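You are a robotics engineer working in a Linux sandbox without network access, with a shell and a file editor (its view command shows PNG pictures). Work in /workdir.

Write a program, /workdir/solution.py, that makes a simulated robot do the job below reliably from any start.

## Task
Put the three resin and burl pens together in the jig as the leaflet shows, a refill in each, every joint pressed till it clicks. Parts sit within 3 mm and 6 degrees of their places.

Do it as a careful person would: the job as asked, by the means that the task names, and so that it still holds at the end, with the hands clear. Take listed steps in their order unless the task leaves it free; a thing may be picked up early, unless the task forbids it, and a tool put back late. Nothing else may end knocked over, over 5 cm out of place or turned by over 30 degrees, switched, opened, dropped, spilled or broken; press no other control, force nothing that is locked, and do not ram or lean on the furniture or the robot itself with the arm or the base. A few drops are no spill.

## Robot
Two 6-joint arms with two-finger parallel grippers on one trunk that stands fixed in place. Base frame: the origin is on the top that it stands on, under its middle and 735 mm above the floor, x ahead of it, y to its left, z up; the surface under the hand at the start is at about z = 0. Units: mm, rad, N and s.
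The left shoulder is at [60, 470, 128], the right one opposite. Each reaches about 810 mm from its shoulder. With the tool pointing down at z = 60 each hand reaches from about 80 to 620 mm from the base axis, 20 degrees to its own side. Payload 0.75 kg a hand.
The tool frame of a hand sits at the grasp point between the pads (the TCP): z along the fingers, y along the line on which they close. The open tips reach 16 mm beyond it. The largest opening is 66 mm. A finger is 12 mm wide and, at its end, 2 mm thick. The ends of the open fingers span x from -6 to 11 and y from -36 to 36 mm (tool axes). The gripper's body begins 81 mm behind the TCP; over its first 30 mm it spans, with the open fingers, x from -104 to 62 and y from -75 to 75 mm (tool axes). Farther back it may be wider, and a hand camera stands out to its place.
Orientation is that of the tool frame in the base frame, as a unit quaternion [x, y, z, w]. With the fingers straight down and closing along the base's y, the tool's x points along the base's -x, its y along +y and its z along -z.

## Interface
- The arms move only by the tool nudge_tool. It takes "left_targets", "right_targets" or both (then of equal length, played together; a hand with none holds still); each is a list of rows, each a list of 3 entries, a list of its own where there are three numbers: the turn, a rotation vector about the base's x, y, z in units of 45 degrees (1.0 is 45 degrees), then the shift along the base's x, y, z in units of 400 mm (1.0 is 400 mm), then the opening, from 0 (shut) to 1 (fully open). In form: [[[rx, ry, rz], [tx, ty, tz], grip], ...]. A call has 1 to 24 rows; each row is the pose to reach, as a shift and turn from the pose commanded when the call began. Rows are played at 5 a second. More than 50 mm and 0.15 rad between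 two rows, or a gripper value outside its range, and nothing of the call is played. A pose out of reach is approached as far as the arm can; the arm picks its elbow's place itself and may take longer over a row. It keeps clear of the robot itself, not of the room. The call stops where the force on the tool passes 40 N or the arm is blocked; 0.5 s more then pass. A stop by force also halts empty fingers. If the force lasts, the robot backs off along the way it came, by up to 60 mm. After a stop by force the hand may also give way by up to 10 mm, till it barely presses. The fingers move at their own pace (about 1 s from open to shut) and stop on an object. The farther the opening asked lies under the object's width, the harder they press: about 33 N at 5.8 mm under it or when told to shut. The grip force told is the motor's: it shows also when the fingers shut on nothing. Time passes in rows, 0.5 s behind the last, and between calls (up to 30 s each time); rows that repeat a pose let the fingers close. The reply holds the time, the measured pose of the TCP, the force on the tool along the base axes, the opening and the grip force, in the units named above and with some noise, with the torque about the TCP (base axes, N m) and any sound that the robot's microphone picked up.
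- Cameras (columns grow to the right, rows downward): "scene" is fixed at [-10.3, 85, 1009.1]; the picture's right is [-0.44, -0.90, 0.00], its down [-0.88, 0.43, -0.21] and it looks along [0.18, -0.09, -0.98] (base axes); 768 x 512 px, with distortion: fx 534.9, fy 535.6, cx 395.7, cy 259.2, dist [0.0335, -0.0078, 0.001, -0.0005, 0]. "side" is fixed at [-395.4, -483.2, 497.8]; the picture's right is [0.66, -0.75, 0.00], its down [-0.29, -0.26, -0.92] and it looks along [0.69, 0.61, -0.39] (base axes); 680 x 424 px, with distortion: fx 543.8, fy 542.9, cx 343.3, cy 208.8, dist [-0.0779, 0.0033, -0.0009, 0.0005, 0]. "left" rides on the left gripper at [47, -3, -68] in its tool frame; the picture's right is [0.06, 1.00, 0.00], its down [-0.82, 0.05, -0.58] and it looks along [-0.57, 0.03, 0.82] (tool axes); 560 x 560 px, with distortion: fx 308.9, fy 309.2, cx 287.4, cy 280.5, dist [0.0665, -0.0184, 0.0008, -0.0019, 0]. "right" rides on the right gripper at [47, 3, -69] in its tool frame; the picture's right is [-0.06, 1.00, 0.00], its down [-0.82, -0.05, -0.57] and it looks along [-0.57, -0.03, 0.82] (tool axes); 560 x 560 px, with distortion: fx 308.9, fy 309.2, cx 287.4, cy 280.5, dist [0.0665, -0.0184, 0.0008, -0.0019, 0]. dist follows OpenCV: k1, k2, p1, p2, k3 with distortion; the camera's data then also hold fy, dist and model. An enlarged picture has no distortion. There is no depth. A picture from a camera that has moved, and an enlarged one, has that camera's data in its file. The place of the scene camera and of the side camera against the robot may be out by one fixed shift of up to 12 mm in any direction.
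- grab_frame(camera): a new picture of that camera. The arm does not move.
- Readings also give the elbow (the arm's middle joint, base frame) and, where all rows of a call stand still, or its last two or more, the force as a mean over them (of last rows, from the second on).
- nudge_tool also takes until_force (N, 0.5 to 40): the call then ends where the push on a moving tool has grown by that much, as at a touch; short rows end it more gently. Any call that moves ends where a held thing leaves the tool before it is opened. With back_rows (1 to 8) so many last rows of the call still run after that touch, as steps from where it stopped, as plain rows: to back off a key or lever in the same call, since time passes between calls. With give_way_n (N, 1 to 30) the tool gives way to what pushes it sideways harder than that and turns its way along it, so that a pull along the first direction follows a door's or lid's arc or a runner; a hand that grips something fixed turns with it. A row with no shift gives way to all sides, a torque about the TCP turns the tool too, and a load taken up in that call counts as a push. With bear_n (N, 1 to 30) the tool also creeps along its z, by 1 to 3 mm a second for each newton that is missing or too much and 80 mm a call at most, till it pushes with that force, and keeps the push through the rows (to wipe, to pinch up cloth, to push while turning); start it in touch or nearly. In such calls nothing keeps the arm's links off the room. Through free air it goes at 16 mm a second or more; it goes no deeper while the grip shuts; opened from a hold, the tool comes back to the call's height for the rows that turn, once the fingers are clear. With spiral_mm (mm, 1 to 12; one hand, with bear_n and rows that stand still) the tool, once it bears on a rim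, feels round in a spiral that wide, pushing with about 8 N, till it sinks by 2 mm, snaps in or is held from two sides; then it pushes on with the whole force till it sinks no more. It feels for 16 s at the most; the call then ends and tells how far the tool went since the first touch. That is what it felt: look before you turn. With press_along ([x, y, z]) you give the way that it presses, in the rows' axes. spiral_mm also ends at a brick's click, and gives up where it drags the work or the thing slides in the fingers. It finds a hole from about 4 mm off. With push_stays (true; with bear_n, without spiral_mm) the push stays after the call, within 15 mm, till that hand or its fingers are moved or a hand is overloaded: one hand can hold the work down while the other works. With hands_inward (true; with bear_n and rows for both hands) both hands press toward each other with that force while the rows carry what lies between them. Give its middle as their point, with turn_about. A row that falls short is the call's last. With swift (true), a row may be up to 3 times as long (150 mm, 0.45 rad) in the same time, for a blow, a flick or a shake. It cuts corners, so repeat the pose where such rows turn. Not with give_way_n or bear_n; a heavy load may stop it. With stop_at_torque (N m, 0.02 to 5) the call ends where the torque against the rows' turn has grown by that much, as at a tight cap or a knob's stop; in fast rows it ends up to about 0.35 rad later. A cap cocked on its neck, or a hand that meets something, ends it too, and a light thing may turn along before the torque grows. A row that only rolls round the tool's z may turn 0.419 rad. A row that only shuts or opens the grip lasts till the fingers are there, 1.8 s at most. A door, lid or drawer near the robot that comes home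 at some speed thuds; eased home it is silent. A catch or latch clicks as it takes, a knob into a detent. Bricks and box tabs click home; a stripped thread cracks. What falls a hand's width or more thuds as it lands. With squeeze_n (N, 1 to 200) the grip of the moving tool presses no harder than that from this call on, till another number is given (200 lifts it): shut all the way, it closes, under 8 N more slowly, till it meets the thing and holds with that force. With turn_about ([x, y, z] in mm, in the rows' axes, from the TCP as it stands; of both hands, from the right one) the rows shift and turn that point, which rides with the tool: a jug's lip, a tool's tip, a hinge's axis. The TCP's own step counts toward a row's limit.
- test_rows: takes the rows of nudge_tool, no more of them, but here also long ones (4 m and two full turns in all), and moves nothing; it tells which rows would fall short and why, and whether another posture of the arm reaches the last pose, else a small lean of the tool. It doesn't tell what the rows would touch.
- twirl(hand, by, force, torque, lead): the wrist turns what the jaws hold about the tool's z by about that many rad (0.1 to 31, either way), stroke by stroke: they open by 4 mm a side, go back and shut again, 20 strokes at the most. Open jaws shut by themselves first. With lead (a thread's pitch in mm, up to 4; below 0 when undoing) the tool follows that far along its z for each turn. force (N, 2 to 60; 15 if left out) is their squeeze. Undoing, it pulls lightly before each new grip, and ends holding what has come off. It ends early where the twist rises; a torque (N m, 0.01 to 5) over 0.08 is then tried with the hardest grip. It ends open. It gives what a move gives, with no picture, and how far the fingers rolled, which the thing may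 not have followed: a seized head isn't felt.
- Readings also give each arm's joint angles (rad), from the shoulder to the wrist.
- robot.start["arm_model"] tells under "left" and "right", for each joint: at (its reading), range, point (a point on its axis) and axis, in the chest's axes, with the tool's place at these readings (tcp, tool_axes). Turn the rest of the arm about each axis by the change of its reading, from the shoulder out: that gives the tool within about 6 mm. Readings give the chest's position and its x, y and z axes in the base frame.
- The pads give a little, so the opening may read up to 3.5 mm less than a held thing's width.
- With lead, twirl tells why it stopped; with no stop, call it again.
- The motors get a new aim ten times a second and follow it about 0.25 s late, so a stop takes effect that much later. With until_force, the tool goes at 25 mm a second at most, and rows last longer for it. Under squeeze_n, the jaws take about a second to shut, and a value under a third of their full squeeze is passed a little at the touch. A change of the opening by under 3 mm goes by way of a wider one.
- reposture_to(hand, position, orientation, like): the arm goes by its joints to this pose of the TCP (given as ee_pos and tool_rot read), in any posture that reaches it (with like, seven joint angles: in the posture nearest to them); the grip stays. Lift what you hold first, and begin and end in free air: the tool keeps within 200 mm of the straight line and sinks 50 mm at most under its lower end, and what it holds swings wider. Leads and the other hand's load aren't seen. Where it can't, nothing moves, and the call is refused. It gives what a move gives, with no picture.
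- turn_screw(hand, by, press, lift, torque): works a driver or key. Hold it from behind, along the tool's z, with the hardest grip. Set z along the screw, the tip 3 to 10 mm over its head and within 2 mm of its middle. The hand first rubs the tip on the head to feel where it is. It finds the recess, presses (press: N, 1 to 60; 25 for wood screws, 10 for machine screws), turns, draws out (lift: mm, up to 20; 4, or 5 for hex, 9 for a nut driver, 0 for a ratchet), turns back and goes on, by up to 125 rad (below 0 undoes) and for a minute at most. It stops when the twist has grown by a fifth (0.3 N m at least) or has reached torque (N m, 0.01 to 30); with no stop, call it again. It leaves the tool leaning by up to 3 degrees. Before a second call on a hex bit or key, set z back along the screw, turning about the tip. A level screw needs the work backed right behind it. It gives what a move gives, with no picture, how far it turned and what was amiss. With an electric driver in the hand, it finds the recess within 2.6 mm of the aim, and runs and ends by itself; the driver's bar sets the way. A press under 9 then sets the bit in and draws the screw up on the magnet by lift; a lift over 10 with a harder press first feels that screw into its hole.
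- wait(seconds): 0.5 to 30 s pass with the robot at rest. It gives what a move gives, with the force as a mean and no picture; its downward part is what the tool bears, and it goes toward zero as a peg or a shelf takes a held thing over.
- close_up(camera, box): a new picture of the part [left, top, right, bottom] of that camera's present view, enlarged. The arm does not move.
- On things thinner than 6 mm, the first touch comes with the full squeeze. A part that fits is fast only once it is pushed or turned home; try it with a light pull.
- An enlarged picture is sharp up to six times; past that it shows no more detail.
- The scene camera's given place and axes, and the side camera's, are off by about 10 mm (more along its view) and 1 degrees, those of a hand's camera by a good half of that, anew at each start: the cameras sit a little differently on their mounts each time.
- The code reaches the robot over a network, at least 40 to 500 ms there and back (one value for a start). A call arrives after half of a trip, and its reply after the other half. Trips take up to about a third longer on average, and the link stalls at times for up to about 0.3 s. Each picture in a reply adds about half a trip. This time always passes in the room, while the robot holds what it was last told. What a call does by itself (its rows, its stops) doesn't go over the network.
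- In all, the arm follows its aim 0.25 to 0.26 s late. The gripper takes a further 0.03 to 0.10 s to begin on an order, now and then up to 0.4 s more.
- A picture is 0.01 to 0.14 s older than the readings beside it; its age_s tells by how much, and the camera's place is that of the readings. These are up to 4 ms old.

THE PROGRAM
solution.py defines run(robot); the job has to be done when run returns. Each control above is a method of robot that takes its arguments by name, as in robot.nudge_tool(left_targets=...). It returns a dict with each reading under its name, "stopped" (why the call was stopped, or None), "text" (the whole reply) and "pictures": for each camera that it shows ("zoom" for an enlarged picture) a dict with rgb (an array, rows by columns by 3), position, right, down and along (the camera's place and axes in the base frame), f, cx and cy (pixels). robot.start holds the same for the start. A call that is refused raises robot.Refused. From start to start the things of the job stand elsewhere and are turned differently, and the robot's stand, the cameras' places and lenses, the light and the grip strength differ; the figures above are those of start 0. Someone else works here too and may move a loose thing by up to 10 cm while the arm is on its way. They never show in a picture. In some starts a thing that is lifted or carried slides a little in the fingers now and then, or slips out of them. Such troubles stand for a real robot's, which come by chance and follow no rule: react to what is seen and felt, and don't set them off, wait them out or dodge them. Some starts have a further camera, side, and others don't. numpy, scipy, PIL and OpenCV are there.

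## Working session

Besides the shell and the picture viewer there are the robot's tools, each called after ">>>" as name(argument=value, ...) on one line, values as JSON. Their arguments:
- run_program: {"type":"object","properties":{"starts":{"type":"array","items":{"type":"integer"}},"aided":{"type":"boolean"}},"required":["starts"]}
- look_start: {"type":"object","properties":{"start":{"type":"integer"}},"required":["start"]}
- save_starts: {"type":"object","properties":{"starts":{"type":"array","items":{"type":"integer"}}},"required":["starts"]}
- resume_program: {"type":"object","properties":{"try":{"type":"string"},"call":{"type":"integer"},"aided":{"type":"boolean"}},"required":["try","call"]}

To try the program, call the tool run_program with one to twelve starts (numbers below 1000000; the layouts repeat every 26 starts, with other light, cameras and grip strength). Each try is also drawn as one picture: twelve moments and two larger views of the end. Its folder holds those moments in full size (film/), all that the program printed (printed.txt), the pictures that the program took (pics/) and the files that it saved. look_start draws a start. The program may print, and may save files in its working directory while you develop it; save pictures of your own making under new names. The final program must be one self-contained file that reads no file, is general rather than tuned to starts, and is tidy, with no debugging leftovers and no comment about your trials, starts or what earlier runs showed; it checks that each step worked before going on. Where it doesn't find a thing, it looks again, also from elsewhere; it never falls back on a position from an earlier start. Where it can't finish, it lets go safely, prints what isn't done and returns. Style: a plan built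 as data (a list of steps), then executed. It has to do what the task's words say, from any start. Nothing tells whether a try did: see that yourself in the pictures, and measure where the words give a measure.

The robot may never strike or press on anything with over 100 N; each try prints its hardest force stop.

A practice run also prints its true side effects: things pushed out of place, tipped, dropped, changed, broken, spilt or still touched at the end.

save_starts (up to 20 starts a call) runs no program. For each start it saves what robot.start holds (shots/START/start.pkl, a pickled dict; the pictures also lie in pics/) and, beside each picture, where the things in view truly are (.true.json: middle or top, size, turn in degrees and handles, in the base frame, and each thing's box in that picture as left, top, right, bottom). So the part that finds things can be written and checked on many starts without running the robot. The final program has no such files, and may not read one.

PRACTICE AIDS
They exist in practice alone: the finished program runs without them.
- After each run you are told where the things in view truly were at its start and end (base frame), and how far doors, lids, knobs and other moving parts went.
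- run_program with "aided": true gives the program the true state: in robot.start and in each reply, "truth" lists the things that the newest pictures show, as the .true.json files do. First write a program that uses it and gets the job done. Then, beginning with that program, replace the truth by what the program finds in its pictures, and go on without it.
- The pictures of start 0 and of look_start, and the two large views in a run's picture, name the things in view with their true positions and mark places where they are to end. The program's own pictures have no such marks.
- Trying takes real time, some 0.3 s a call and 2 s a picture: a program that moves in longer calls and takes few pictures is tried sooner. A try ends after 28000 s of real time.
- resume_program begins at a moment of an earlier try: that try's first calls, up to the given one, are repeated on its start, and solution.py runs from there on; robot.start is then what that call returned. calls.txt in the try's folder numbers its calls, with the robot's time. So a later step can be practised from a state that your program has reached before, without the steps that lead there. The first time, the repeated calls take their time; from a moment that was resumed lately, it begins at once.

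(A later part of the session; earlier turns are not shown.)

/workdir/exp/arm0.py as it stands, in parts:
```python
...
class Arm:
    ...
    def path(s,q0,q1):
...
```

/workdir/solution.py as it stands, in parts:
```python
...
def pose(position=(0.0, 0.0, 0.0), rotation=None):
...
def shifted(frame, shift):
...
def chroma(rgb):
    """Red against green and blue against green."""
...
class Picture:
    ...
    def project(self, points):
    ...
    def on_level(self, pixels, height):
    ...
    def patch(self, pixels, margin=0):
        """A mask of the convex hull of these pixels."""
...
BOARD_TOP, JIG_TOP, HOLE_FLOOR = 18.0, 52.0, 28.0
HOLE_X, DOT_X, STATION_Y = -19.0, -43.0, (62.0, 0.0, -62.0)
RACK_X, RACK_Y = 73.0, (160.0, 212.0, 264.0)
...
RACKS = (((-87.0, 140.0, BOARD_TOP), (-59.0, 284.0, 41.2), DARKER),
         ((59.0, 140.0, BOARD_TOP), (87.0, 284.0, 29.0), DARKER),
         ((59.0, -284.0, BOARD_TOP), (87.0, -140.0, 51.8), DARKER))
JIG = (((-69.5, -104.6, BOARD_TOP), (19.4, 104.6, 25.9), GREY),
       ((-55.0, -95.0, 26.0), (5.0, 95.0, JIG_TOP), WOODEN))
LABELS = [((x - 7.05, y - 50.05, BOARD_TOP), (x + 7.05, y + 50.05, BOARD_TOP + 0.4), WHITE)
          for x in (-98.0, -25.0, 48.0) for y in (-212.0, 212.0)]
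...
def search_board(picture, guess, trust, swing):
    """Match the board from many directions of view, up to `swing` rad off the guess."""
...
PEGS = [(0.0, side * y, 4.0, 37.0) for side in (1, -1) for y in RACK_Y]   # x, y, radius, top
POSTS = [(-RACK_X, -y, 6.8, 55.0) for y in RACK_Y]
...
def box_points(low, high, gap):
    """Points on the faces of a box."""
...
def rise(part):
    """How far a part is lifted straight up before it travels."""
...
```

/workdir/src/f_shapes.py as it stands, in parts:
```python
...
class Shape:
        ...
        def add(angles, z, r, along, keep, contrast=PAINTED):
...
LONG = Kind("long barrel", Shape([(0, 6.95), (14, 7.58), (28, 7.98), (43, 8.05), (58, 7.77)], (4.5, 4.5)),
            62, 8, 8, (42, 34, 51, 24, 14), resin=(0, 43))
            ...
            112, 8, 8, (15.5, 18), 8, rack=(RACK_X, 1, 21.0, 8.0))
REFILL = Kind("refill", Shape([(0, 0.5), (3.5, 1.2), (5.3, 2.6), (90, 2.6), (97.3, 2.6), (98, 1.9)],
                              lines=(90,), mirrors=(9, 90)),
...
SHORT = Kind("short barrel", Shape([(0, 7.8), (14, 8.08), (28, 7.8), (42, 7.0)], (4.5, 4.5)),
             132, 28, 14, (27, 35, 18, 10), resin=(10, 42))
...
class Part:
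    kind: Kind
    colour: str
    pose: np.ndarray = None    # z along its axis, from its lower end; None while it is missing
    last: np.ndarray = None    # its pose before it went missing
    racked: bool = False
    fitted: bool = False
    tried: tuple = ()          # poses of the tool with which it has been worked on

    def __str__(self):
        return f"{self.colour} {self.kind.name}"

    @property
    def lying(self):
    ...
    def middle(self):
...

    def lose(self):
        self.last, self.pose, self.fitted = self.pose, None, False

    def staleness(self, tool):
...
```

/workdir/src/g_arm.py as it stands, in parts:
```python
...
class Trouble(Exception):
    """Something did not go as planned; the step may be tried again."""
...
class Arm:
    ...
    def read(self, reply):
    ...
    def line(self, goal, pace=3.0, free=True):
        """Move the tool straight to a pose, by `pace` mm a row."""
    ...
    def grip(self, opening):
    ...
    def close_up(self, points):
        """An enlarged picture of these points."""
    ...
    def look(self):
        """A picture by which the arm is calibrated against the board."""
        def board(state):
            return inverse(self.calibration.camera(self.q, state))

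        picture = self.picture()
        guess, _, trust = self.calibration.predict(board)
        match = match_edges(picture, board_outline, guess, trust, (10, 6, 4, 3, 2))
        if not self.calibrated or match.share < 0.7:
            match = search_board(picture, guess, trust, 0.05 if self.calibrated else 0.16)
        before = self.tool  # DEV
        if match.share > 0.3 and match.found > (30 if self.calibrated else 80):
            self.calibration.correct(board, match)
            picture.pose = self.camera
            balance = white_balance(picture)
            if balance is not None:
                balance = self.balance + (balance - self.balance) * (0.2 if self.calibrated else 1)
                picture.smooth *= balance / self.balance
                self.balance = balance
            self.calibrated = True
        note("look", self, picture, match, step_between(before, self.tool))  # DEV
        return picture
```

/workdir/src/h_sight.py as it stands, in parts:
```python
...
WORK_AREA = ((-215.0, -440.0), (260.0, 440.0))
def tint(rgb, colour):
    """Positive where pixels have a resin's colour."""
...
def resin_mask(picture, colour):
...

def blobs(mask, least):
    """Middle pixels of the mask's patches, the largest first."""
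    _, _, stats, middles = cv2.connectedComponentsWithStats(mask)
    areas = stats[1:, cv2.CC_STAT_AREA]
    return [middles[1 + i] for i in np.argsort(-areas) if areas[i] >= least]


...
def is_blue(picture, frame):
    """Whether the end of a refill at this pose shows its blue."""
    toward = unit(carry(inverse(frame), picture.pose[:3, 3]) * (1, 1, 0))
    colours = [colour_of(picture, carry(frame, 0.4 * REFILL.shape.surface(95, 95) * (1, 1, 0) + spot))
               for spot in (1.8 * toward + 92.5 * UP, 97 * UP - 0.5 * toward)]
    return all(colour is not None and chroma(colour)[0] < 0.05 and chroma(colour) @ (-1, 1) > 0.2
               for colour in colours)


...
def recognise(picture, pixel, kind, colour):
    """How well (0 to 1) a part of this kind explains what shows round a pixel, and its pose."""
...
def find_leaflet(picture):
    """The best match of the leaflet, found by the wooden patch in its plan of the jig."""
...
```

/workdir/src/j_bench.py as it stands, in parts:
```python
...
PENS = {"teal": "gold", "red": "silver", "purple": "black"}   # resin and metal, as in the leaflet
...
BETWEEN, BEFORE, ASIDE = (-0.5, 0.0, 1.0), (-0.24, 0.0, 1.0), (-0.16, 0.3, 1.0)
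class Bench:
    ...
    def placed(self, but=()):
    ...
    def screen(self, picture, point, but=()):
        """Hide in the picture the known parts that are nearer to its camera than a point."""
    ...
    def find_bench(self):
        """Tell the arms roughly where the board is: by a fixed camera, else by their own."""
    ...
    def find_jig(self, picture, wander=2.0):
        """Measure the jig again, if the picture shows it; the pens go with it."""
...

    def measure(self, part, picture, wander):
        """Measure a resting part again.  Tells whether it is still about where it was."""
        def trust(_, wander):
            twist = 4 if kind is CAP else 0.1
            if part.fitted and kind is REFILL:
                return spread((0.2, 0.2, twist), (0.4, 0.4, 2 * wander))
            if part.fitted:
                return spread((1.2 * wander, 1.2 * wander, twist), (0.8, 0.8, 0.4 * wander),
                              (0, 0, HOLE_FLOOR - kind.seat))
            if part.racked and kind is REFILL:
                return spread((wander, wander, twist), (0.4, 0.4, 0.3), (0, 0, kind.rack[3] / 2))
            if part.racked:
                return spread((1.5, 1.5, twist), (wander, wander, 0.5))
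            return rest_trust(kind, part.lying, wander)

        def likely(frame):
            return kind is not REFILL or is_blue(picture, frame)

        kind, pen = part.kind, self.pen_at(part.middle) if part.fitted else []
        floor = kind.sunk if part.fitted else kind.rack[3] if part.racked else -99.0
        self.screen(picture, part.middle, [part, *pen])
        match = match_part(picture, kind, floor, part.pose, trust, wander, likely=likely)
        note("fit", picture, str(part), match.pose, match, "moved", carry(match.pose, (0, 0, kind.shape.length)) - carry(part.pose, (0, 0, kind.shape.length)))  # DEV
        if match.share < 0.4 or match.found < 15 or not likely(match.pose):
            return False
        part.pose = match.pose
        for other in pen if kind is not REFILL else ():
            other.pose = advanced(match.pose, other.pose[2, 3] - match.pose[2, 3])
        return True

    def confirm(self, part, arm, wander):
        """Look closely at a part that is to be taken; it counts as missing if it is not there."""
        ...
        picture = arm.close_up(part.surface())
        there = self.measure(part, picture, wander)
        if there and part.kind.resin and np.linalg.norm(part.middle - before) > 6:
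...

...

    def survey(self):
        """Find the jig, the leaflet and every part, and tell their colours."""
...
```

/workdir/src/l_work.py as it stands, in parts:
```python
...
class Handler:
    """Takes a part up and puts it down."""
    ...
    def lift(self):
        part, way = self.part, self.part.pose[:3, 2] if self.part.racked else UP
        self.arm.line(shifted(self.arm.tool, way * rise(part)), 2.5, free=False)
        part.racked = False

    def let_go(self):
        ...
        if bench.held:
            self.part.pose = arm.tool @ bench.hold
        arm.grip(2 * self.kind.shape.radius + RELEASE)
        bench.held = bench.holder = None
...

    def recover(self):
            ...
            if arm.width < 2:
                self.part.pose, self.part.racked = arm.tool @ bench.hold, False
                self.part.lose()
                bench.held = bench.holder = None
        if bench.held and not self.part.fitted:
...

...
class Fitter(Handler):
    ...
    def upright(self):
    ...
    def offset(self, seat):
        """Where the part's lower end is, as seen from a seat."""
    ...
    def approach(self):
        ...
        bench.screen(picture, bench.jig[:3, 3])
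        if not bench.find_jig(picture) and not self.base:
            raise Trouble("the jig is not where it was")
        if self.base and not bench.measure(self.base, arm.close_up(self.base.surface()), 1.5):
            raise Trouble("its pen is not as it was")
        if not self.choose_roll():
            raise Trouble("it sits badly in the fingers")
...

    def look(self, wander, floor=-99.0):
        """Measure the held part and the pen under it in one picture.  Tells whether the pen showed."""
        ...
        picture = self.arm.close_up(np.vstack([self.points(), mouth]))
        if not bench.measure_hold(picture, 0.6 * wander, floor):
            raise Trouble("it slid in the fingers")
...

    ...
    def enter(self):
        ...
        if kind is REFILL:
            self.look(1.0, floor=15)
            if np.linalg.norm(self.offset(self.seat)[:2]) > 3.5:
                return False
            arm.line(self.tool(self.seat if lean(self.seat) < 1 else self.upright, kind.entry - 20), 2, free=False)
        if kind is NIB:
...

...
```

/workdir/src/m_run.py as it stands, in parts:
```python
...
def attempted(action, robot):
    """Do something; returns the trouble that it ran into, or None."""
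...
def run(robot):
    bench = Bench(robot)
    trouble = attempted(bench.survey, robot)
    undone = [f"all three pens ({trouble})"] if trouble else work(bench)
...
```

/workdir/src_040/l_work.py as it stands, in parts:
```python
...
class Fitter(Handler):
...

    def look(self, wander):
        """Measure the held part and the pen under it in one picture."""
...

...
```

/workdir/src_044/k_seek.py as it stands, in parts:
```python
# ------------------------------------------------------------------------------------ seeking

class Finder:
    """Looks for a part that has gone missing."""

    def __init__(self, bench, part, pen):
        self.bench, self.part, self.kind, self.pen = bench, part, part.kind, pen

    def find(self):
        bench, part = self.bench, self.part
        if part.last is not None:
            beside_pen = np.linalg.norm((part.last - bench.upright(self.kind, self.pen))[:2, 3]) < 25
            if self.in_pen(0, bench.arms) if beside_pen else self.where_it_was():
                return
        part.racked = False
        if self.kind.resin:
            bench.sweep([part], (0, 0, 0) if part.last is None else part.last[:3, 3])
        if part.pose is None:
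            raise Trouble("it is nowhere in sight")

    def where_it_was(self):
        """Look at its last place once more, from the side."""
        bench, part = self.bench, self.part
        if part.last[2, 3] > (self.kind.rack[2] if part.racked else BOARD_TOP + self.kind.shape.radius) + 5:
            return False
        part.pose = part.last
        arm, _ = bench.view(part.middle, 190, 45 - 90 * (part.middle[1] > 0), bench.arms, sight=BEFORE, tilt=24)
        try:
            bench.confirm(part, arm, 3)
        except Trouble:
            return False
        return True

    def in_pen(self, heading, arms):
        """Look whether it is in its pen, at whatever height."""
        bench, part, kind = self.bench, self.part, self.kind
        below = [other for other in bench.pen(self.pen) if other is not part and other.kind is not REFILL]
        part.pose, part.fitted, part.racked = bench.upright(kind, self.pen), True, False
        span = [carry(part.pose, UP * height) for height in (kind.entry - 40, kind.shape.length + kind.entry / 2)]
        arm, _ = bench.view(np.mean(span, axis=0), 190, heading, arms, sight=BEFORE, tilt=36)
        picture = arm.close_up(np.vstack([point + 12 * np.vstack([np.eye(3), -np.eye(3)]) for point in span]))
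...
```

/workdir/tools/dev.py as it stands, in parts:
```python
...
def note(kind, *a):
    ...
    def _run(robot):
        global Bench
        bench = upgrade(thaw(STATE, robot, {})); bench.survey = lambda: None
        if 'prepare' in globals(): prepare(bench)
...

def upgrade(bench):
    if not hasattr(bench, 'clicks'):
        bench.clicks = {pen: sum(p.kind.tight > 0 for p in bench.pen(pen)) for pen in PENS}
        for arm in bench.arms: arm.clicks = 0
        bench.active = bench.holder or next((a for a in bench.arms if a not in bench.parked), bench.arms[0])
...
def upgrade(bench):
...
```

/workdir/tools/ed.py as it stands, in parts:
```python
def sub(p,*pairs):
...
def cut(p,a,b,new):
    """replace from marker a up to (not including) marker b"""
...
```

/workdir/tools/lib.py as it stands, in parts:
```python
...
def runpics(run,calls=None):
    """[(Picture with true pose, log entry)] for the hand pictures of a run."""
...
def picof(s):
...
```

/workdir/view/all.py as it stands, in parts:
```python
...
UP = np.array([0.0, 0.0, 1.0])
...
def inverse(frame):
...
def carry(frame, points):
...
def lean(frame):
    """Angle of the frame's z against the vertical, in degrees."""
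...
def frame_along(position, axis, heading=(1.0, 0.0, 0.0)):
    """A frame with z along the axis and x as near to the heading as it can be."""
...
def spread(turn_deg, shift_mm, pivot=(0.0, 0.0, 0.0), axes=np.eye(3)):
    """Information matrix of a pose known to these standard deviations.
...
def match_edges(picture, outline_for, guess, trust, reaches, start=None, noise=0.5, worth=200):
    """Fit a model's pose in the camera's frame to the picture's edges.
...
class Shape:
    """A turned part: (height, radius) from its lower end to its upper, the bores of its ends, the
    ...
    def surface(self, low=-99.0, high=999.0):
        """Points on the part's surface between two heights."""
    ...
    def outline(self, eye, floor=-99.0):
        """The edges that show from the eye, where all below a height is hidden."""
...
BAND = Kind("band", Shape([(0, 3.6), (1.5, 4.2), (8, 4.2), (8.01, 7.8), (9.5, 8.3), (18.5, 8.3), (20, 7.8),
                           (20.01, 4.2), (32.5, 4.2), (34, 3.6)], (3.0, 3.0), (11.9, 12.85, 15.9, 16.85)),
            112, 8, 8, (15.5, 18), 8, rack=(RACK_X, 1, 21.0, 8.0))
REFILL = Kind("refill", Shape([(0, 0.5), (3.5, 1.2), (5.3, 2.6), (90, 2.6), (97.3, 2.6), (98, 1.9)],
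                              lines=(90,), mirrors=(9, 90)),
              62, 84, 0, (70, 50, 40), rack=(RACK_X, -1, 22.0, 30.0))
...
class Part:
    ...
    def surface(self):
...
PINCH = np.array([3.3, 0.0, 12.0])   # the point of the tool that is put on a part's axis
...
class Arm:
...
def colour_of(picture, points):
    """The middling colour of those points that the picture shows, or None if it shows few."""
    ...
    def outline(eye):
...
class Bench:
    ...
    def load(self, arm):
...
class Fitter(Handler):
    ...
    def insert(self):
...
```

View /workdir/view/m.png

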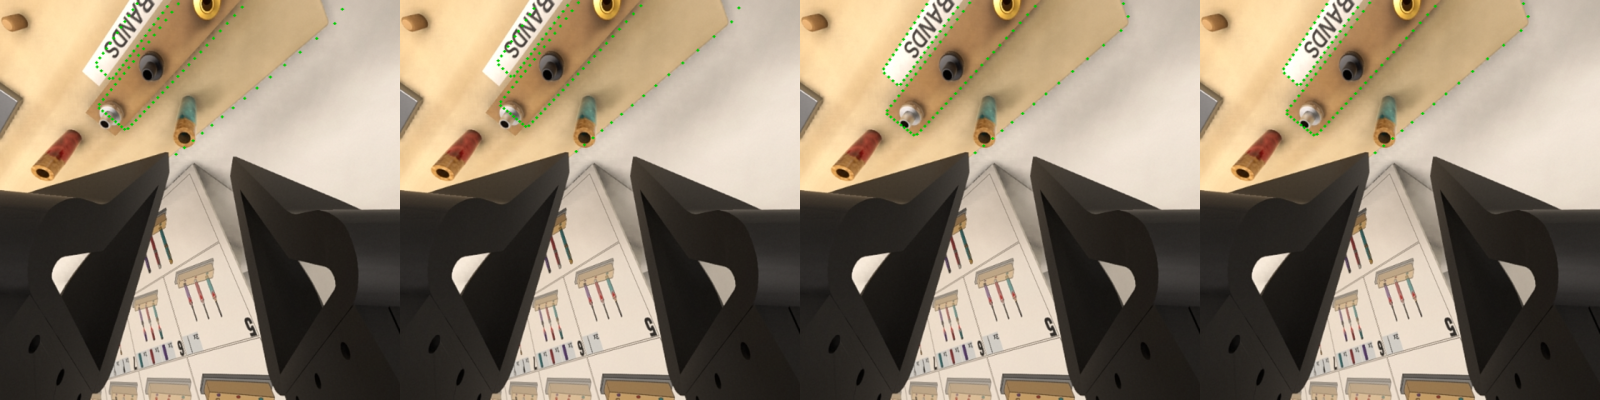

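```bash
cd /workdir && cat > tools/t24.py <<'E'
import sys; sys.path.insert(0,'/workdir/tools')
from lib import *
S=pickle.load(open('/workdir/view/refset.pkl','rb'))
H=[s for s in S if s['name'].startswith('held') and s['run']!='049_start51']
side=[s for s in H if lean(inverse(s['e']['tool'])@s['T'])<160]
sel=H[::14]+side[::4]; print(len(sel),len(side))
P=[(picof(s),s) for s in sel]
def ev(line,ch,re,rad):
    sh=Shape([(0, 0.5), (3.5, 1.2), (5.3, 2.6), (line, 2.6), (line+.01,rad),(98-ch, rad), (98, re)],lines=(line,),mirrors=(9,line))
    f=e=0
    for p,s in P:
        hold=inverse(s['e']['tool'])@s['T']
        axes = frame_along((0, 0, 0), UP, np.cross(hold[1, :3], UP))[:3, :3]
        tr=spread((0.7,0.3,0.1),(0.4,0.4,1.5),carry(inverse(hold),PINCH),axes)
        sc=p.focal[0]/100; noise=max(.5,.05*sc)
        m=match_edges(p,lambda eye:sh.outline(eye,15),inverse(p.pose)@s['T'],tr,[noise*4]*3,noise=noise,worth=15); f+=m.found;e+=m.expected
    return f/e
x=[90,0.7,1.9,2.6]; best=ev(*x); print(best)
for it in range(2):
  for i,d in ((0,.25),(1,.2),(2,.15),(3,.06)):
    for sg in (1,-1):
        while True:
            y=list(x); y[i]+=sg*d; v=ev(*y)
            if v<=best: break
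            x,best=y,v; print(np.round(x,2),round(best,3))
E
python3 tools/t24.py
cat > tools/t25.py <<'E'
import sys; sys.path.insert(0,'/workdir/tools')
from lib import *
out=[]
for d in sorted(glob.glob('/workdir/runs/049_start*')):
    run=os.path.basename(d); log=pickle.load(open(d+'/log.pkl','rb'))
    calls={e['call'] for e in log if e['kind']=='pic' and len(e['fits'])==2 and 'refill' in e['fits'][0][0] and 'band' in e['fits'][1][0]}
    for p,e in runpics(run,calls):
        R,B=e['fits'][0][1],e['fits'][1][1]; h=carry(inverse(B),R[:3,3])[2]-34
        ring=BAND.shape.surface(34,34)*(0.3,0.3,1)
        c=colour_of(p,carry(B,ring)); s=colour_of(p,carry(R,REFILL.shape.surface(20,30)*(0.5,0.5,1)))
        out.append((h,c.mean()/s.mean(),run,e['call'],e['fits'][1][0]))
ins=sorted(o[1] for o in out if o[0]<-3); op=sorted(o[1] for o in out if o[0]>4)
print(np.round(ins,2)); print(np.round(op,2))
E
python3 tools/t25.py
```

```text
45 76
0.8664868509777478
[90.   0.9  1.9  2.6] 0.93
[0.01 0.75 0.75 0.75 0.76 0.77 0.8  0.81 0.81 0.81 0.84 0.85 0.85 0.85 0.87 0.87 0.87 0.89 0.9  0.91 0.92 0.92 0.92 0.92 0.93 0.94 0.94 0.96 0.96 0.97 0.98 0.99 1.   1.01 1.02]
[0.01 0.02 0.02 0.02 0.03 0.03 0.03 0.05 0.07 0.08 0.09 0.09 0.09 0.1  0.1  0.1  0.11 0.11 0.12 0.13 0.13 0.13 0.14 0.14 0.15 0.16 0.16 0.16 0.16 0.16 0.17 0.17 0.17 0.17 0.17 0.18 0.18 0.19 0.19
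 0.2  0.2  0.21 0.21 0.21 0.22 0.23 0.26 0.27 0.27 0.27 0.5  0.57 0.75 0.83 0.89 0.91 0.92 0.92 0.92 0.93 0.93 0.93 0.93 0.94 0.94 0.95 0.96 0.96 0.97 0.98 0.98 0.99 0.99 1.   1.   1.  ]
```

```bash
cd /workdir && cat src/i_space.py src/a_geometry.py src/e_fingers.py tools/mk.py tools/ed.py
```

```text
# ------------------------------------------------------------------------------------ keeping clear

PARKED = np.array([0.25, -0.45, 1.6, 0.0, 1.75, 0.0])   # for the left arm; the right one mirrors it
PEGS = [(0.0, side * y, 4.0, 37.0) for side in (1, -1) for y in RACK_Y]   # x, y, radius, top
POSTS = [(-RACK_X, -y, 6.8, 55.0) for y in RACK_Y]
CLUTTER_FROM, CLUTTER_TOP = 405.0, 110.0   # other things stand beyond the board's ends


def box_points(low, high, gap):
    """Points on the faces of a box."""
    axes = [np.linspace(a, b, math.ceil((b - a) / gap) + 1) for a, b in zip(low, high)]
    grid = np.stack(np.meshgrid(*axes), -1).reshape(-1, 3)
    return grid[((grid == low) | (grid == high)).any(1)]


# Rail, hand camera, the housing opposite it, and the wrist.
HAND_BODY = np.vstack([box_points((-22, -75, -111), (22, 75, -81), 15),
                       box_points((22, -18, -105), (62, 18, -64), 14),
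                       box_points((-104, -24, -155), (-22, 24, -94), 17),
                       box_points((-32, -42, -235), (32, 42, -111), 22)])


def hand_points(opening):
    """Points of the hand in the tool's frame, and the room (mm) that each needs round it."""
    fingers = [(x, side * y, TIP_Z - depth) for depth in (0, 4, 9, 15, 22, 30, 40, 50, 62, 76)
               for x in np.linspace(TIP_X[0] - 0.355 * min(depth, 60), TIP_X[1] + 0.2 * min(depth, 60), 4)
               for y in (opening / 2, opening / 2 + 1.8 + 0.432 * min(depth, 62)) for side in (1, -1)]
    room = np.r_[[0.04 * (TIP_Z - z) for _, _, z in fingers], np.full(len(HAND_BODY), 5.0)]
    return np.vstack([fingers, HAND_BODY]), room


def block(low, high, frame=np.eye(4), rounding=0.0):
    """An obstacle: its pose, half sizes, and the radius by which it is larger than these."""
    return frame @ pose(np.add(low, high) / 2), np.subtract(high, low) / 2 - rounding, rounding


def column(frame, radius, height):
    return block((-radius, -radius, 0), (radius, radius, height), frame, min(0.6 * radius, height / 2))


class Obstacles:
    def __init__(self, blocks):
        frames, self.halves, self.roundings = map(np.array, zip(*blocks))
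        self.places, self.axes = frames[:, :3, 3], frames[:, :3, :3]

    def distances(self, points, which=slice(None)):
        local = (points - self.places[which, None]) @ self.axes[which]
        beyond = np.abs(local) - self.halves[which, None]
        return (np.linalg.norm(np.maximum(beyond, 0), axis=2) + np.minimum(beyond.max(2), 0)
                - self.roundings[which, None])

    def gaps(self, arm, q, opening, load=np.zeros((0, 3))):
        """The room left between each near obstacle and the hand, its load and its forearm."""
        frames = [arm.calibration.origin() @ frame
                  for frame in arm.linkage.frames(q + arm.calibration.errors(q, arm.calibration.state))]
        points, room = HANDS[min(HANDS, key=lambda width: abs(width - opening))]
        points = np.vstack([carry(frames[5], points), carry(frames[5], load),
                            np.linspace(frames[2][:3, 3], frames[3][:3, 3], 9)])
        room = np.r_[room, np.zeros(len(load)), np.full(9, 42.0)]
        near = self.distances(points[::23]).min(1) < 90
        return np.append((self.distances(points, near) - room).min(1), 40.0)


HANDS = {opening: hand_points(opening) for opening in range(4, 67, 2)}


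def raised(arm, q, height):
    """The posture with the tool at least so high, drawn in or out as far as its reach asks."""
    tool = arm.calibration.tool(q)
    if tool[2, 3] >= height:
        return q
    inward = unit((carry(arm.calibration.origin(), arm.linkage.shoulder) - tool[:3, 3]) * (1, 1, 0))
    for pull in sorted(range(-120, 200, 15), key=abs):
        lifted = arm.angles(shifted(tool, UP * (height - tool[2, 3]) + inward * pull))
        if lifted is not None and np.abs(lifted - q).max() < 1.3:
            return lifted
    return q + (0, -(height - tool[2, 3]) / 450, 0, 0, 0, 0)


def route(arm, goal, obstacles, load):
    """Joint angles on the lowest way to the goal that keeps clear, slowing at each corner."""
    ends = [arm.q, goal]
    places = np.array([arm.calibration.tool(q)[:3, 3] for q in ends])
    spare = [obstacles.gaps(arm, q, arm.opening, load).min() - 1.5 for q in ends]

    def margin(q):
        away = np.linalg.norm(places - arm.calibration.tool(q)[:3, 3], axis=1)
        return obstacles.gaps(arm, q, arm.opening, load).min() - min(15, *(spare + 0.12 * away))

    tried = []
    for height in (0, *(places[:, 2].min() + np.array([40, 80, 125, 175, 230, 290]))):
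        corners = [ends[0], raised(arm, ends[0], height), raised(arm, goal, height), goal]
        path = [q for a, b in zip(corners, corners[1:]) if np.abs(b - a).max() > 1e-6
                for q in arm.between(a, b, eased=True)] or [goal]
        tried.append((min(margin(q) for a, b in zip([arm.q, *path], path) for q in ((a + b) / 2, b)), path))
        if tried[-1][0] >= 0:
            return path
    least, path = max(tried, key=lambda scored: scored[0])
    note("tight route", least)  # DEV
    if least < -8:
        raise Trouble(f"no clear way for the {arm.side} arm")
    return path


"""Assemble the three pens in the jig, as the leaflet shows.

All places are in the board's frame (mm): x away from the robot, y to its left, z up from the
table.  Every picture is matched against a model of the board, which tells where its camera truly
is and keeps each arm calibrated.  Parts are measured in the same way, as turned shapes.
"""
import math
import re
from dataclasses import dataclass
from itertools import permutations, product

import cv2
import numpy as np
from scipy.spatial.transform import Rotation

# ------------------------------------------------------------------------------------ geometry

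UP = np.array([0.0, 0.0, 1.0])


def turn(vector):
    return cv2.Rodrigues(np.asarray(vector, float))[0]


def turn_vector(matrix):
    return Rotation.from_matrix(matrix).as_rotvec()


def unit(vectors):
    return vectors / (np.linalg.norm(vectors, axis=-1, keepdims=True) + 1e-12)


def pose(position=(0.0, 0.0, 0.0), rotation=None):
    matrix = np.eye(4)
    matrix[:3, 3] = position
    if rotation is not None:
        matrix[:3, :3] = rotation
    return matrix


def inverse(frame):
    return pose(-frame[:3, :3].T @ frame[:3, 3], frame[:3, :3].T)


def carry(frame, points):
    return np.asarray(points, float) @ frame[:3, :3].T + frame[:3, 3]


def stepped(frame, step):
    """The frame after a step (turn, shift) given in its own axes."""
    return frame @ pose(step[3:], turn(step[:3]))


def step_between(start, end):
    relative = inverse(start) @ end
    return np.r_[turn_vector(relative[:3, :3]), relative[:3, 3]]


def shifted(frame, shift):
    return pose(shift) @ frame


def blend(start, end, share):
    return stepped(start, step_between(start, end) * share)


def lean(frame):
    """Angle of the frame's z against the vertical, in degrees."""
    return math.degrees(math.acos(np.clip(frame[2, 2], -1, 1)))


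def level(frame):
    """The frame put flat on the table."""
    return pose((*frame[:2, 3], 0), turn([0, 0, math.atan2(frame[1, 0], frame[0, 0])]))


def frame_along(position, axis, heading=(1.0, 0.0, 0.0)):
    """A frame with z along the axis and x as near to the heading as it can be."""
    z = unit(np.asarray(axis, float))
    y = np.cross(z, heading)
    y = unit(y if np.linalg.norm(y) > 1e-3 else np.cross(z, [0.3, 0.5, 0.8]))
    return pose(position, np.column_stack([np.cross(y, z), y, z]))


def hand_pose(position, heading, tilt=0.0):
    """The tool pointing down, its camera behind it as seen along the heading (degrees).

    A tilt swings the fingers forward along the heading, so that the camera comes down.
    """
    rotation = turn([0, 0, math.radians(heading)]) @ turn([0, -math.radians(tilt), 0])
    return pose(position, rotation @ np.diag([-1.0, 1.0, -1.0]))


def rolled(frame, degrees):
    """The frame turned about its own z."""
    return frame @ pose(rotation=turn(UP * math.radians(degrees)))


def advanced(frame, distance):
    """The frame moved along its own z."""
    return frame @ pose(UP * distance)


def heading_of(tool):
    """The way (degrees) that the hand's camera looks, as seen from above."""
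    ahead = tool[:3, :3] @ (-1, 0, 0.6)
    return math.degrees(math.atan2(ahead[1], ahead[0]))


def spread(turn_deg, shift_mm, pivot=(0.0, 0.0, 0.0), axes=np.eye(3)):
    """Information matrix of a pose known to these standard deviations.

    They hold for turns about the pivot, and along the axes; both are given in the pose's own frame.
    """
    sigma = np.r_[np.radians(np.broadcast_to(turn_deg, 3)), np.broadcast_to(shift_mm, 3)]
    at_pivot = np.eye(6)
    at_pivot[3:, :3] = np.cross(np.eye(3), pivot).T
    scaled = np.kron(np.eye(2), axes.T) @ at_pivot / sigma[:, None]
    return scaled.T @ scaled


TIP_Z, TIP_X = 16.0, (-1.4, 8.6)


def finger_corners(opening):
    """One finger's outline as the hand's camera sees it, from its outer side round to its inner."""
    front, back = (np.array([x, opening / 2, TIP_Z]) for x in TIP_X[::-1])
    outer = front + (0, 1.6, 0)
    return np.array([outer + 30 * np.array([0.2, 0.432, -1]), outer, front, back,
                     back + 45 * np.array([-0.355, 0.097, -1])])


def finger_outline(opening):
    corners, points, tangents = finger_corners(opening), [], []
    for side in (1, -1):
        for a, b, count in zip(corners, corners[1:], (20, 3, 10, 25)):
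            for share in np.arange(1, count + 1) / (count + 1):
                points.append((a + (b - a) * share) * (1, side, 1))
                tangents.append(unit(b - a) * (side, 1, side))
    return Outline(np.array(points), np.array(tangents), np.tile(DARKER, (len(points), 1)))


def hide_fingers(picture, mount, opening):
    corners = finger_corners(opening)
    solid = np.vstack([corners, corners[1] + 60 * np.array([0.2, 0.432, -1]),
                       corners[3] + 75 * np.array([-0.355, 0.097, -1]),
                       corners[3] + 75 * np.array([-0.355, 0.4, -1])])
    for side in (1, -1):
        picture.hide(picture.pixels(carry(inverse(mount), solid * (1, side, 1))), picture.focal[0] / 130)


"""mk.py [--final] [exp_file] [state.pkl]: build solution.py."""
import sys,glob,base64,re,zlib
args=sys.argv[1:]; src=''.join(open(f).read() for f in sorted(glob.glob('/workdir/src/*.py')))
if '--final' in args:
    src=''.join(l for l in src.splitlines(True) if not l.rstrip().endswith('# DEV')); src=re.sub(r'\n{4,}','\n\n\n',src)
else:
    for a in args:
        if a.endswith('.pkl'): src+='\nimport base64,zlib,pickle\nSTATE=pickle.loads(zlib.decompress(base64.b64decode(%r)))\nFIRST=%d\n'%(base64.b64encode(zlib.compress(open(a,'rb').read())).decode(),int(a[-8:-4]))
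    for a in args:
        if a.endswith('.py'): src+='\n'+open(a).read()
    src+=open('/workdir/tools/dev.py').read()
    if any(a.endswith('.pkl') for a in args): src+='CALLS[0]=FIRST\n'
open('/workdir/solution.py','w').write(src)
def sub(p,*pairs):
    p='/workdir/'+p; s=open(p).read()
    for a,b in zip(pairs[::2],pairs[1::2]):
        assert s.count(a)>=1,(p,a)
        s=s.replace(a,b)
    open(p,'w').write(s)
def cut(p,a,b,new):
    """replace from marker a up to (not including) marker b"""
    p='/workdir/'+p; s=open(p).read(); i=s.index(a); j=s.index(b,i+1) if b else len(s)
    open(p,'w').write(s[:i]+new+s[j:])
```

```bash
cd /workdir && cp -r src src_049 && python3 - <<'E'
import sys; sys.path.insert(0,'tools')
from ed import *
sub('src/f_shapes.py','(90, 2.6), (97.3, 2.6)','(90, 2.6), (97.1, 2.6)',
"""    last: np.ndarray = None    # its pose before it went missing
""","""    last: np.ndarray = None    # the pose in which it rested before it went missing
    lost_at: np.ndarray = None
""",
"""    def lose(self):
        self.last, self.pose, self.fitted = self.pose, None, False
""","""    def lose(self, point=None):
        self.lost_at = self.middle if point is None else point
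        self.last, self.pose, self.fitted = self.pose, None, False
""")
sub('src/g_arm.py',"""        if not self.calibrated or match.share < 0.7:
            match = search_board(picture, guess, trust, 0.05 if self.calibrated else 0.16)
""","""        for swing in (0.05, 0.16) if self.calibrated else (0.16,):
            if not self.calibrated or match.share < 0.7:
                match = max(match, search_board(picture, guess, trust, swing), key=lambda match: match.found)
""","if match.share > 0.3 and match.found","if match.share > 0.48 and match.found")
sub('src/h_sight.py',"""    return all(colour is not None and chroma(colour)[0] < 0.05 and chroma(colour) @ (-1, 1) > 0.2
               for colour in colours)
""","""    return all(colour is not None and chroma(colour)[0] < 0.06 and chroma(colour) @ (-1, 1) > least
               for colour, least in zip(colours, (0.07, 0.2)))


def fills_bore(picture, refill, band):
    \"\"\"Whether the band's dark bore is hidden by the refill's bright shaft.\"\"\"
    bore = colour_of(picture, carry(band, BAND.shape.surface(BAND.shape.length) * (0.3, 0.3, 1)))
    shaft = colour_of(picture, carry(refill, REFILL.shape.surface(20, 30) * (0.5, 0.5, 1)))
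    return bore is None or shaft is None or bore.mean() > 0.5 * shaft.mean()
""",
"""def blobs(mask, least):""","""def odd_mask(picture):
    \"\"\"Where small things stand out from what lies round them.\"\"\"
    background = cv2.medianBlur(np.clip(picture.smooth, 0, 255).astype(np.uint8), 45)
    change = np.linalg.norm(np.log((picture.smooth + 10) / (background + 10.0)), axis=-1)
    mask = cv2.morphologyEx((change > 0.22).astype(np.uint8), cv2.MORPH_CLOSE, np.ones((3, 3)))
    return mask & (1 - cv2.dilate(picture.hidden, np.ones((9, 9))))


def blobs(mask, least):""")
sub('src/l_work.py',"""        self.arm.line(shifted(self.arm.tool, way * rise(part)), 2.5, free=False)
        part.racked = False
""","""        self.arm.line(shifted(self.arm.tool, way * rise(part)), 2.5, free=False)
""","""            self.part.pose = arm.tool @ bench.hold
        arm.grip(2""","""            self.part.pose, self.part.racked = arm.tool @ bench.hold, False
        arm.grip(2""","""                self.part.pose, self.part.racked = arm.tool @ bench.hold, False
                self.part.lose()
""","""                self.part.lose(carry(arm.tool, PINCH))
""","""            self.look(1.0, floor=15)
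            if np.linalg.norm(self.offset(self.seat)[:2]) > 3.5:
                return False
""","""            picture = arm.close_up(np.vstack([self.points(), self.base.surface()]))
            self.bench.measure(self.base, picture, 1.0)
            if (np.linalg.norm(self.offset(self.seat)[:2]) > 3.5
                    or not fills_bore(picture, arm.tool @ self.bench.hold, self.base.pose)):
                return False
""","def look(self, wander, floor=-99.0):","def look(self, wander):","0.6 * wander, floor):","0.6 * wander):",
"""        if not bench.find_jig(picture) and not self.base:
            raise Trouble("the jig is not where it was")
        if self.base and not bench.measure(self.base, arm.close_up(self.base.surface()), 1.5):
            raise Trouble("its pen is not as it was")
""","""        jig_shows = bench.find_jig(picture)
        if not (bench.measure(self.base, arm.close_up(self.base.surface()), 1.5) if self.base else jig_shows):
            bench.find_jig(bench.view(bench.jig[:3, 3], 350, 0, [arm], sight=ASIDE)[1], 40)
            raise Trouble("its pen is not as it was")
""")
s=open('src/j_bench.py').read(); i=s.index('    def survey(self):')
open('src/j_bench.py','w').write(s[:i]+'\n')
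sub('src/j_bench.py','''    def confirm(self, part, arm, wander):''','''    def confirm(self, part, arm, wander, least=0.4):''',
'there = self.measure(part, picture, wander)','there = self.measure(part, picture, wander, least)',
'def measure(self, part, picture, wander):','def measure(self, part, picture, wander, least=0.4):',
'''        """Measure a resting part again.  Tells whether it is still about where it was."""''',
'''        """Measure a resting part again.  Tells whether at least this share of its outline shows there."""''',
'if match.share < 0.4 or match.found < 15 or not likely','if match.share < least or match.found < 15 or not likely')
cut('src/k_seek.py','# -----','    def in_pen','''# ------------------------------------------------------------------------------------ seeking

SURE, LIKELY = 0.72, 0.5   # scores of a recognised part


class Search:
    """Looks over the work area for missing parts."""

    def __init__(self, bench, missing):
        self.bench, self.scores = bench, dict.fromkeys(missing, 0.0)

    def views(self, near):
        """Points to look at, each with a distance and a heading: from ahead, from the sides, from ahead."""
        def nearest_first(xs, ys):
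            return sorted(product(xs, ys, [BOARD_TOP]), key=lambda point: np.linalg.norm(np.subtract(point, near)))

        return ([(point, 330, 0) for point in nearest_first([-10], (-330, -110, 110, 330))]
                + [(point, 260, -70 * np.sign(point[1])) for point in nearest_first((-130, 90), (-300, -100, 100, 300))]
                + [(point, 330, 0) for point in nearest_first((-100, 100), (-380, -200, 0, 200, 380))])

    def sweep(self, views, study=lambda picture: True):
        """Go through views until the parts are found and the study of the pictures is content."""
        for count, view in enumerate(views):
            try:
                arm, picture = self.bench.view(*view, self.bench.arms)
            except Trouble:
                note("no view", view)  # DEV
                continue
            if arm.calibrated:
                content = study(picture)
                self.spot(arm, picture)
                if content and min(self.scores.values()) > (SURE if count < 4 else LIKELY + 0.05):
                    break
        for part, score in self.scores.items():
            if score < LIKELY:
                part.pose = None

    def spot(self, arm, picture):
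        """Look closely at whatever in the picture may be one of the parts."""
        bench, scores = self.bench, self.scores
        for colour in {part.colour for part in scores}:
            sought = [part for part in scores if part.colour == colour]
            known = [part for part in bench.placed() if scores.get(part, 1) > SURE]
            for point in self.candidates(picture, sought[0], known):
                if all(scores[part] > SURE for part in sought):
                    break
                zoom = arm.close_up(point + (48 if sought[0].kind is not REFILL else 90) * np.vstack([np.eye(3), -np.eye(3)]))
                bench.screen(zoom, point, [part for part in bench.parts if part not in known])
                kinds = (LONG, SHORT) if sought[0].kind.resin else [sought[0].kind]
                score, frame, kind = max(((*recognise(zoom, zoom.project(point), kind, colour), kind)
                                          for kind in kinds), key=lambda scored: scored[0])
                note("spot", colour, kind.name, round(score, 2), point, frame if frame is None else (Part(kind, colour, frame).middle, round(lean(frame))))  # DEV
                if frame is not None: zoom.entry["fits"].append((f"{colour} {kind.name}", frame)); zoom.entry["score"] = score  # DEV
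                for part in sought:
                    if part.kind is kind and score > max(scores[part], 0.35):
                        scores[part], part.pose = score, frame

    def candidates(self, picture, part, known):
        """Places where something looks like a part and is none of the known things."""
        bench = self.bench
        things = [carry(bench.jig, box_points((DOT_X - 6, y - 6, JIG_TOP), (DOT_X + 6, y + 6, JIG_TOP), 12))
                  for y in STATION_Y]
        if part.kind.resin:
            mask = resin_mask(picture, part.colour)
            things += [other.surface() for other in known if other.colour == part.colour and other.kind.resin]
        else:
            mask = odd_mask(picture)
            things += [other.surface() for other in known]
            things += [box_points(low, high, 999) for low, high, _ in (*RACKS, *LABELS)]
            things += [carry(bench.jig, box_points(low, high, 999)) for low, high, _ in JIG]
            things += [box_points((x - radius, y - radius, BOARD_TOP), (x + radius, y + radius, top), 99)
                       for x, y, radius, top in PEGS + POSTS]
        for points in things:
            if carry(inverse(picture.pose), points)[:, 2].min() > 12:
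                mask &= 1 - picture.patch(picture.project(points), 3)
        points = [picture.on_level(pixel, 30 if part.kind.resin else 20)[0] for pixel in blobs(mask, 25)]
        return [point for point in points if self.in_work_area(point)
                and np.linalg.norm(point - picture.pose[:3, 3]) < 520][:4 if part.kind.resin else 6]

    def in_work_area(self, point):
        if self.bench.leaflet is not None:
            _, across, before = carry(inverse(self.bench.leaflet), point)
            if before < 4 and abs(across) < 205:
                return False
        return np.all((point[:2] > WORK_AREA[0]) & (point[:2] < WORK_AREA[1]))


class Survey:
    """Finds the jig, the leaflet and every part at the start, and tells their colours."""

    def __init__(self, bench):
        self.bench, self.leaflets = bench, []
        self.racked = {(kind, y): Part(kind, "", pose((kind.rack[0], kind.rack[1] * y, kind.rack[2])), racked=True)
                       for kind in (NIB, BAND, CAP, REFILL) for y in RACK_Y}
        self.colours = {key: [] for key in (*self.racked, *STATION_Y)}

    def run(self):
        bench = self.bench
        bench.find_bench()
        search = Search(bench, bench.parts)
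        bench.parts += self.racked.values()
        search.sweep(search.views((0, -400, 0)), self.study)
        if not all(self.colours.values()):
            raise Trouble("the jig or a rack is not in sight")
        self.name_colours({key: np.median(found, axis=0) for key, found in self.colours.items()})

    def study(self, picture):
        """Take from a picture what it shows of the leaflet, the jig and the racks.  Tells whether all is known."""
        bench = self.bench
        self.leaflets.append(find_leaflet(picture))
        best = max(self.leaflets, key=lambda match: match.found * match.share)
        if best.share > 0.5 and best.found > 70:
            bench.leaflet = best.pose
        samples = {key: carry(part.pose, part.kind.shape.surface(part.kind.pinches[0] - 3, part.kind.pinches[0] + 1)
                              * (0.6, 0.6, 1)) for key, part in self.racked.items()}
        if bench.find_jig(picture, 2.0 if any(self.colours[y] for y in STATION_Y) else 15.0):
            samples.update({y: carry(bench.jig, [(DOT_X + dx, y + dy, JIG_TOP) for dx in (-2, 2) for dy in (-2, 2)])
                            for y in STATION_Y})
        for key, points in samples.items():
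            colour = colour_of(picture, points)
            if colour is not None:
                self.colours[key].append(colour)
        return bench.leaflet is not None and all(self.colours.values())

    def name_colours(self, colour):
        """Give each pen the hole by its dot, and each racked part its metal."""
        note("colours", {(key if key in STATION_Y else (key[0].name, key[1])): c.round() for key, c in colour.items()})  # DEV
        self.bench.stations = dict(zip(PENS, max(permutations(STATION_Y), key=lambda order: sum(
            min(0.1, tint(colour[y], resin)) for y, resin in zip(order, PENS)))))
        for kind in (NIB, BAND, CAP):
            gold = min(RACK_Y, key=lambda y: chroma(colour[kind, y])[1] - np.log(colour[kind, y].mean()) / 4)
            black, silver = sorted(set(RACK_Y) - {gold}, key=lambda y: colour[kind, y].mean())
            for y, metal in ((gold, "gold"), (silver, "silver"), (black, "black")):
                self.racked[kind, y].colour = metal
        for y, resin in zip(RACK_Y, PENS):
            self.racked[REFILL, y].colour = resin


class Finder:
    """Looks for a part that has gone missing."""

    def __init__(self, bench, part, pen):
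        self.bench, self.part, self.kind, self.pen = bench, part, part.kind, pen

    def find(self):
        """Look in its pen, at the place where it rested last, round where it was lost, and everywhere."""
        bench, part = self.bench, self.part
        search = Search(bench, [part])
        views = search.views((0, 0, 0) if part.last is None else part.lost_at)
        if part.last is not None:
            over_pen = np.linalg.norm((part.lost_at - bench.upright(self.kind, self.pen)[:3, 3])[:2]) < 25
            if (over_pen and self.in_pen(0, bench.arms)) or self.where_it_was():
                return
            views[:0] = [((*part.lost_at[:2], BOARD_TOP), 250, heading) for heading in (0, 60, -60)]
        part.racked = False
        search.sweep(views)
        if part.pose is None:
            raise Trouble("it is nowhere in sight")

    def where_it_was(self):
        """Look at its last resting place once more, from the side."""
        bench, part = self.bench, self.part
        if part.last[2, 3] > (self.kind.rack[2] if part.racked else BOARD_TOP + self.kind.shape.radius) + 5:
            return False
        part.pose, lost_at = part.last, part.lost_at
        try:
            arm, _ = bench.view(part.middle, 190, 45 - 90 * (part.middle[1] > 0), bench.arms, sight=BEFORE, tilt=24)
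            bench.confirm(part, arm, 3, LIKELY + 0.05)
        except Trouble:
            part.pose, part.lost_at = None, lost_at
        return part.pose is not None

''')
sub('src/m_run.py','attempted(bench.survey, robot)','attempted(Survey(bench).run, robot)')
sub('tools/dev.py','bench.survey = lambda: None','Survey.run = lambda self: None','''def upgrade(bench):
    for arm in bench.arms: arm.lens.hidden''','''def upgrade(bench):
    for p in bench.parts:
        if 'lost_at' not in p.__dict__: p.lost_at = None if p.last is None else p.last[:3, 3]
    for arm in bench.arms: arm.lens.hidden''')
E
cat > exp/drop.py <<'E'
_lift = Handler.lift
DROPPED = set()
RNG = np.random.default_rng()
def lift(self):
    _lift(self)
    if self.pen == DROP_PEN.setdefault(self.kind.name, str(RNG.choice(list(PENS)))) and self.kind.name not in DROPPED and self.kind.name in DROP_KINDS:
        DROPPED.add(self.kind.name)
        shift = np.r_[RNG.uniform(-35, 35, 2), RNG.uniform(0, 15)]
        self.arm.line(shifted(self.arm.tool, shift), 5, free=False)
        print("DROP", self.part, shift, (self.arm.tool @ self.bench.hold)[:3, 3])
        self.arm.grip(30)
        self.bench.robot.wait(seconds=2)
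        raise Trouble("dropped")
DROP_PEN = {}
DROP_KINDS = ("nib", "band", "refill", "clip cap", "long barrel")
Handler.lift = lift
E
grep -n "DEV" src/m_run.py; python3 tools/mk.py exp/drop.py && python3 -c "
import ast;ast.parse(open('solution.py').read())"; python3 -m pyflakes solution.py 2>&1 | head
```

```text
22:        note("checkpoint", bench, str(fitter.part) + " " + action.__name__)  # DEV
26:        print("TROUBLE", fitter.part, trouble)  # DEV
27:        note("checkpoint", bench, "trouble")  # DEV
38:        if "STATE" in globals() and action is Fitter.fit and bench.part(kind, pen).fitted and bench.held is not bench.part(kind, pen): continue  # DEV
43:                return list(undone.values())  # DEV
python3.13: No module named pyflakes
```

```bash
cd /workdir && python3 - <<'E'
import sys; sys.path.insert(0,'tools')
from ed import *
sub('src/m_run.py',"                return list(undone.values())  # DEV\n","")
E
python3 tools/mk.py exp/drop.py
```

```text
(no output)
```

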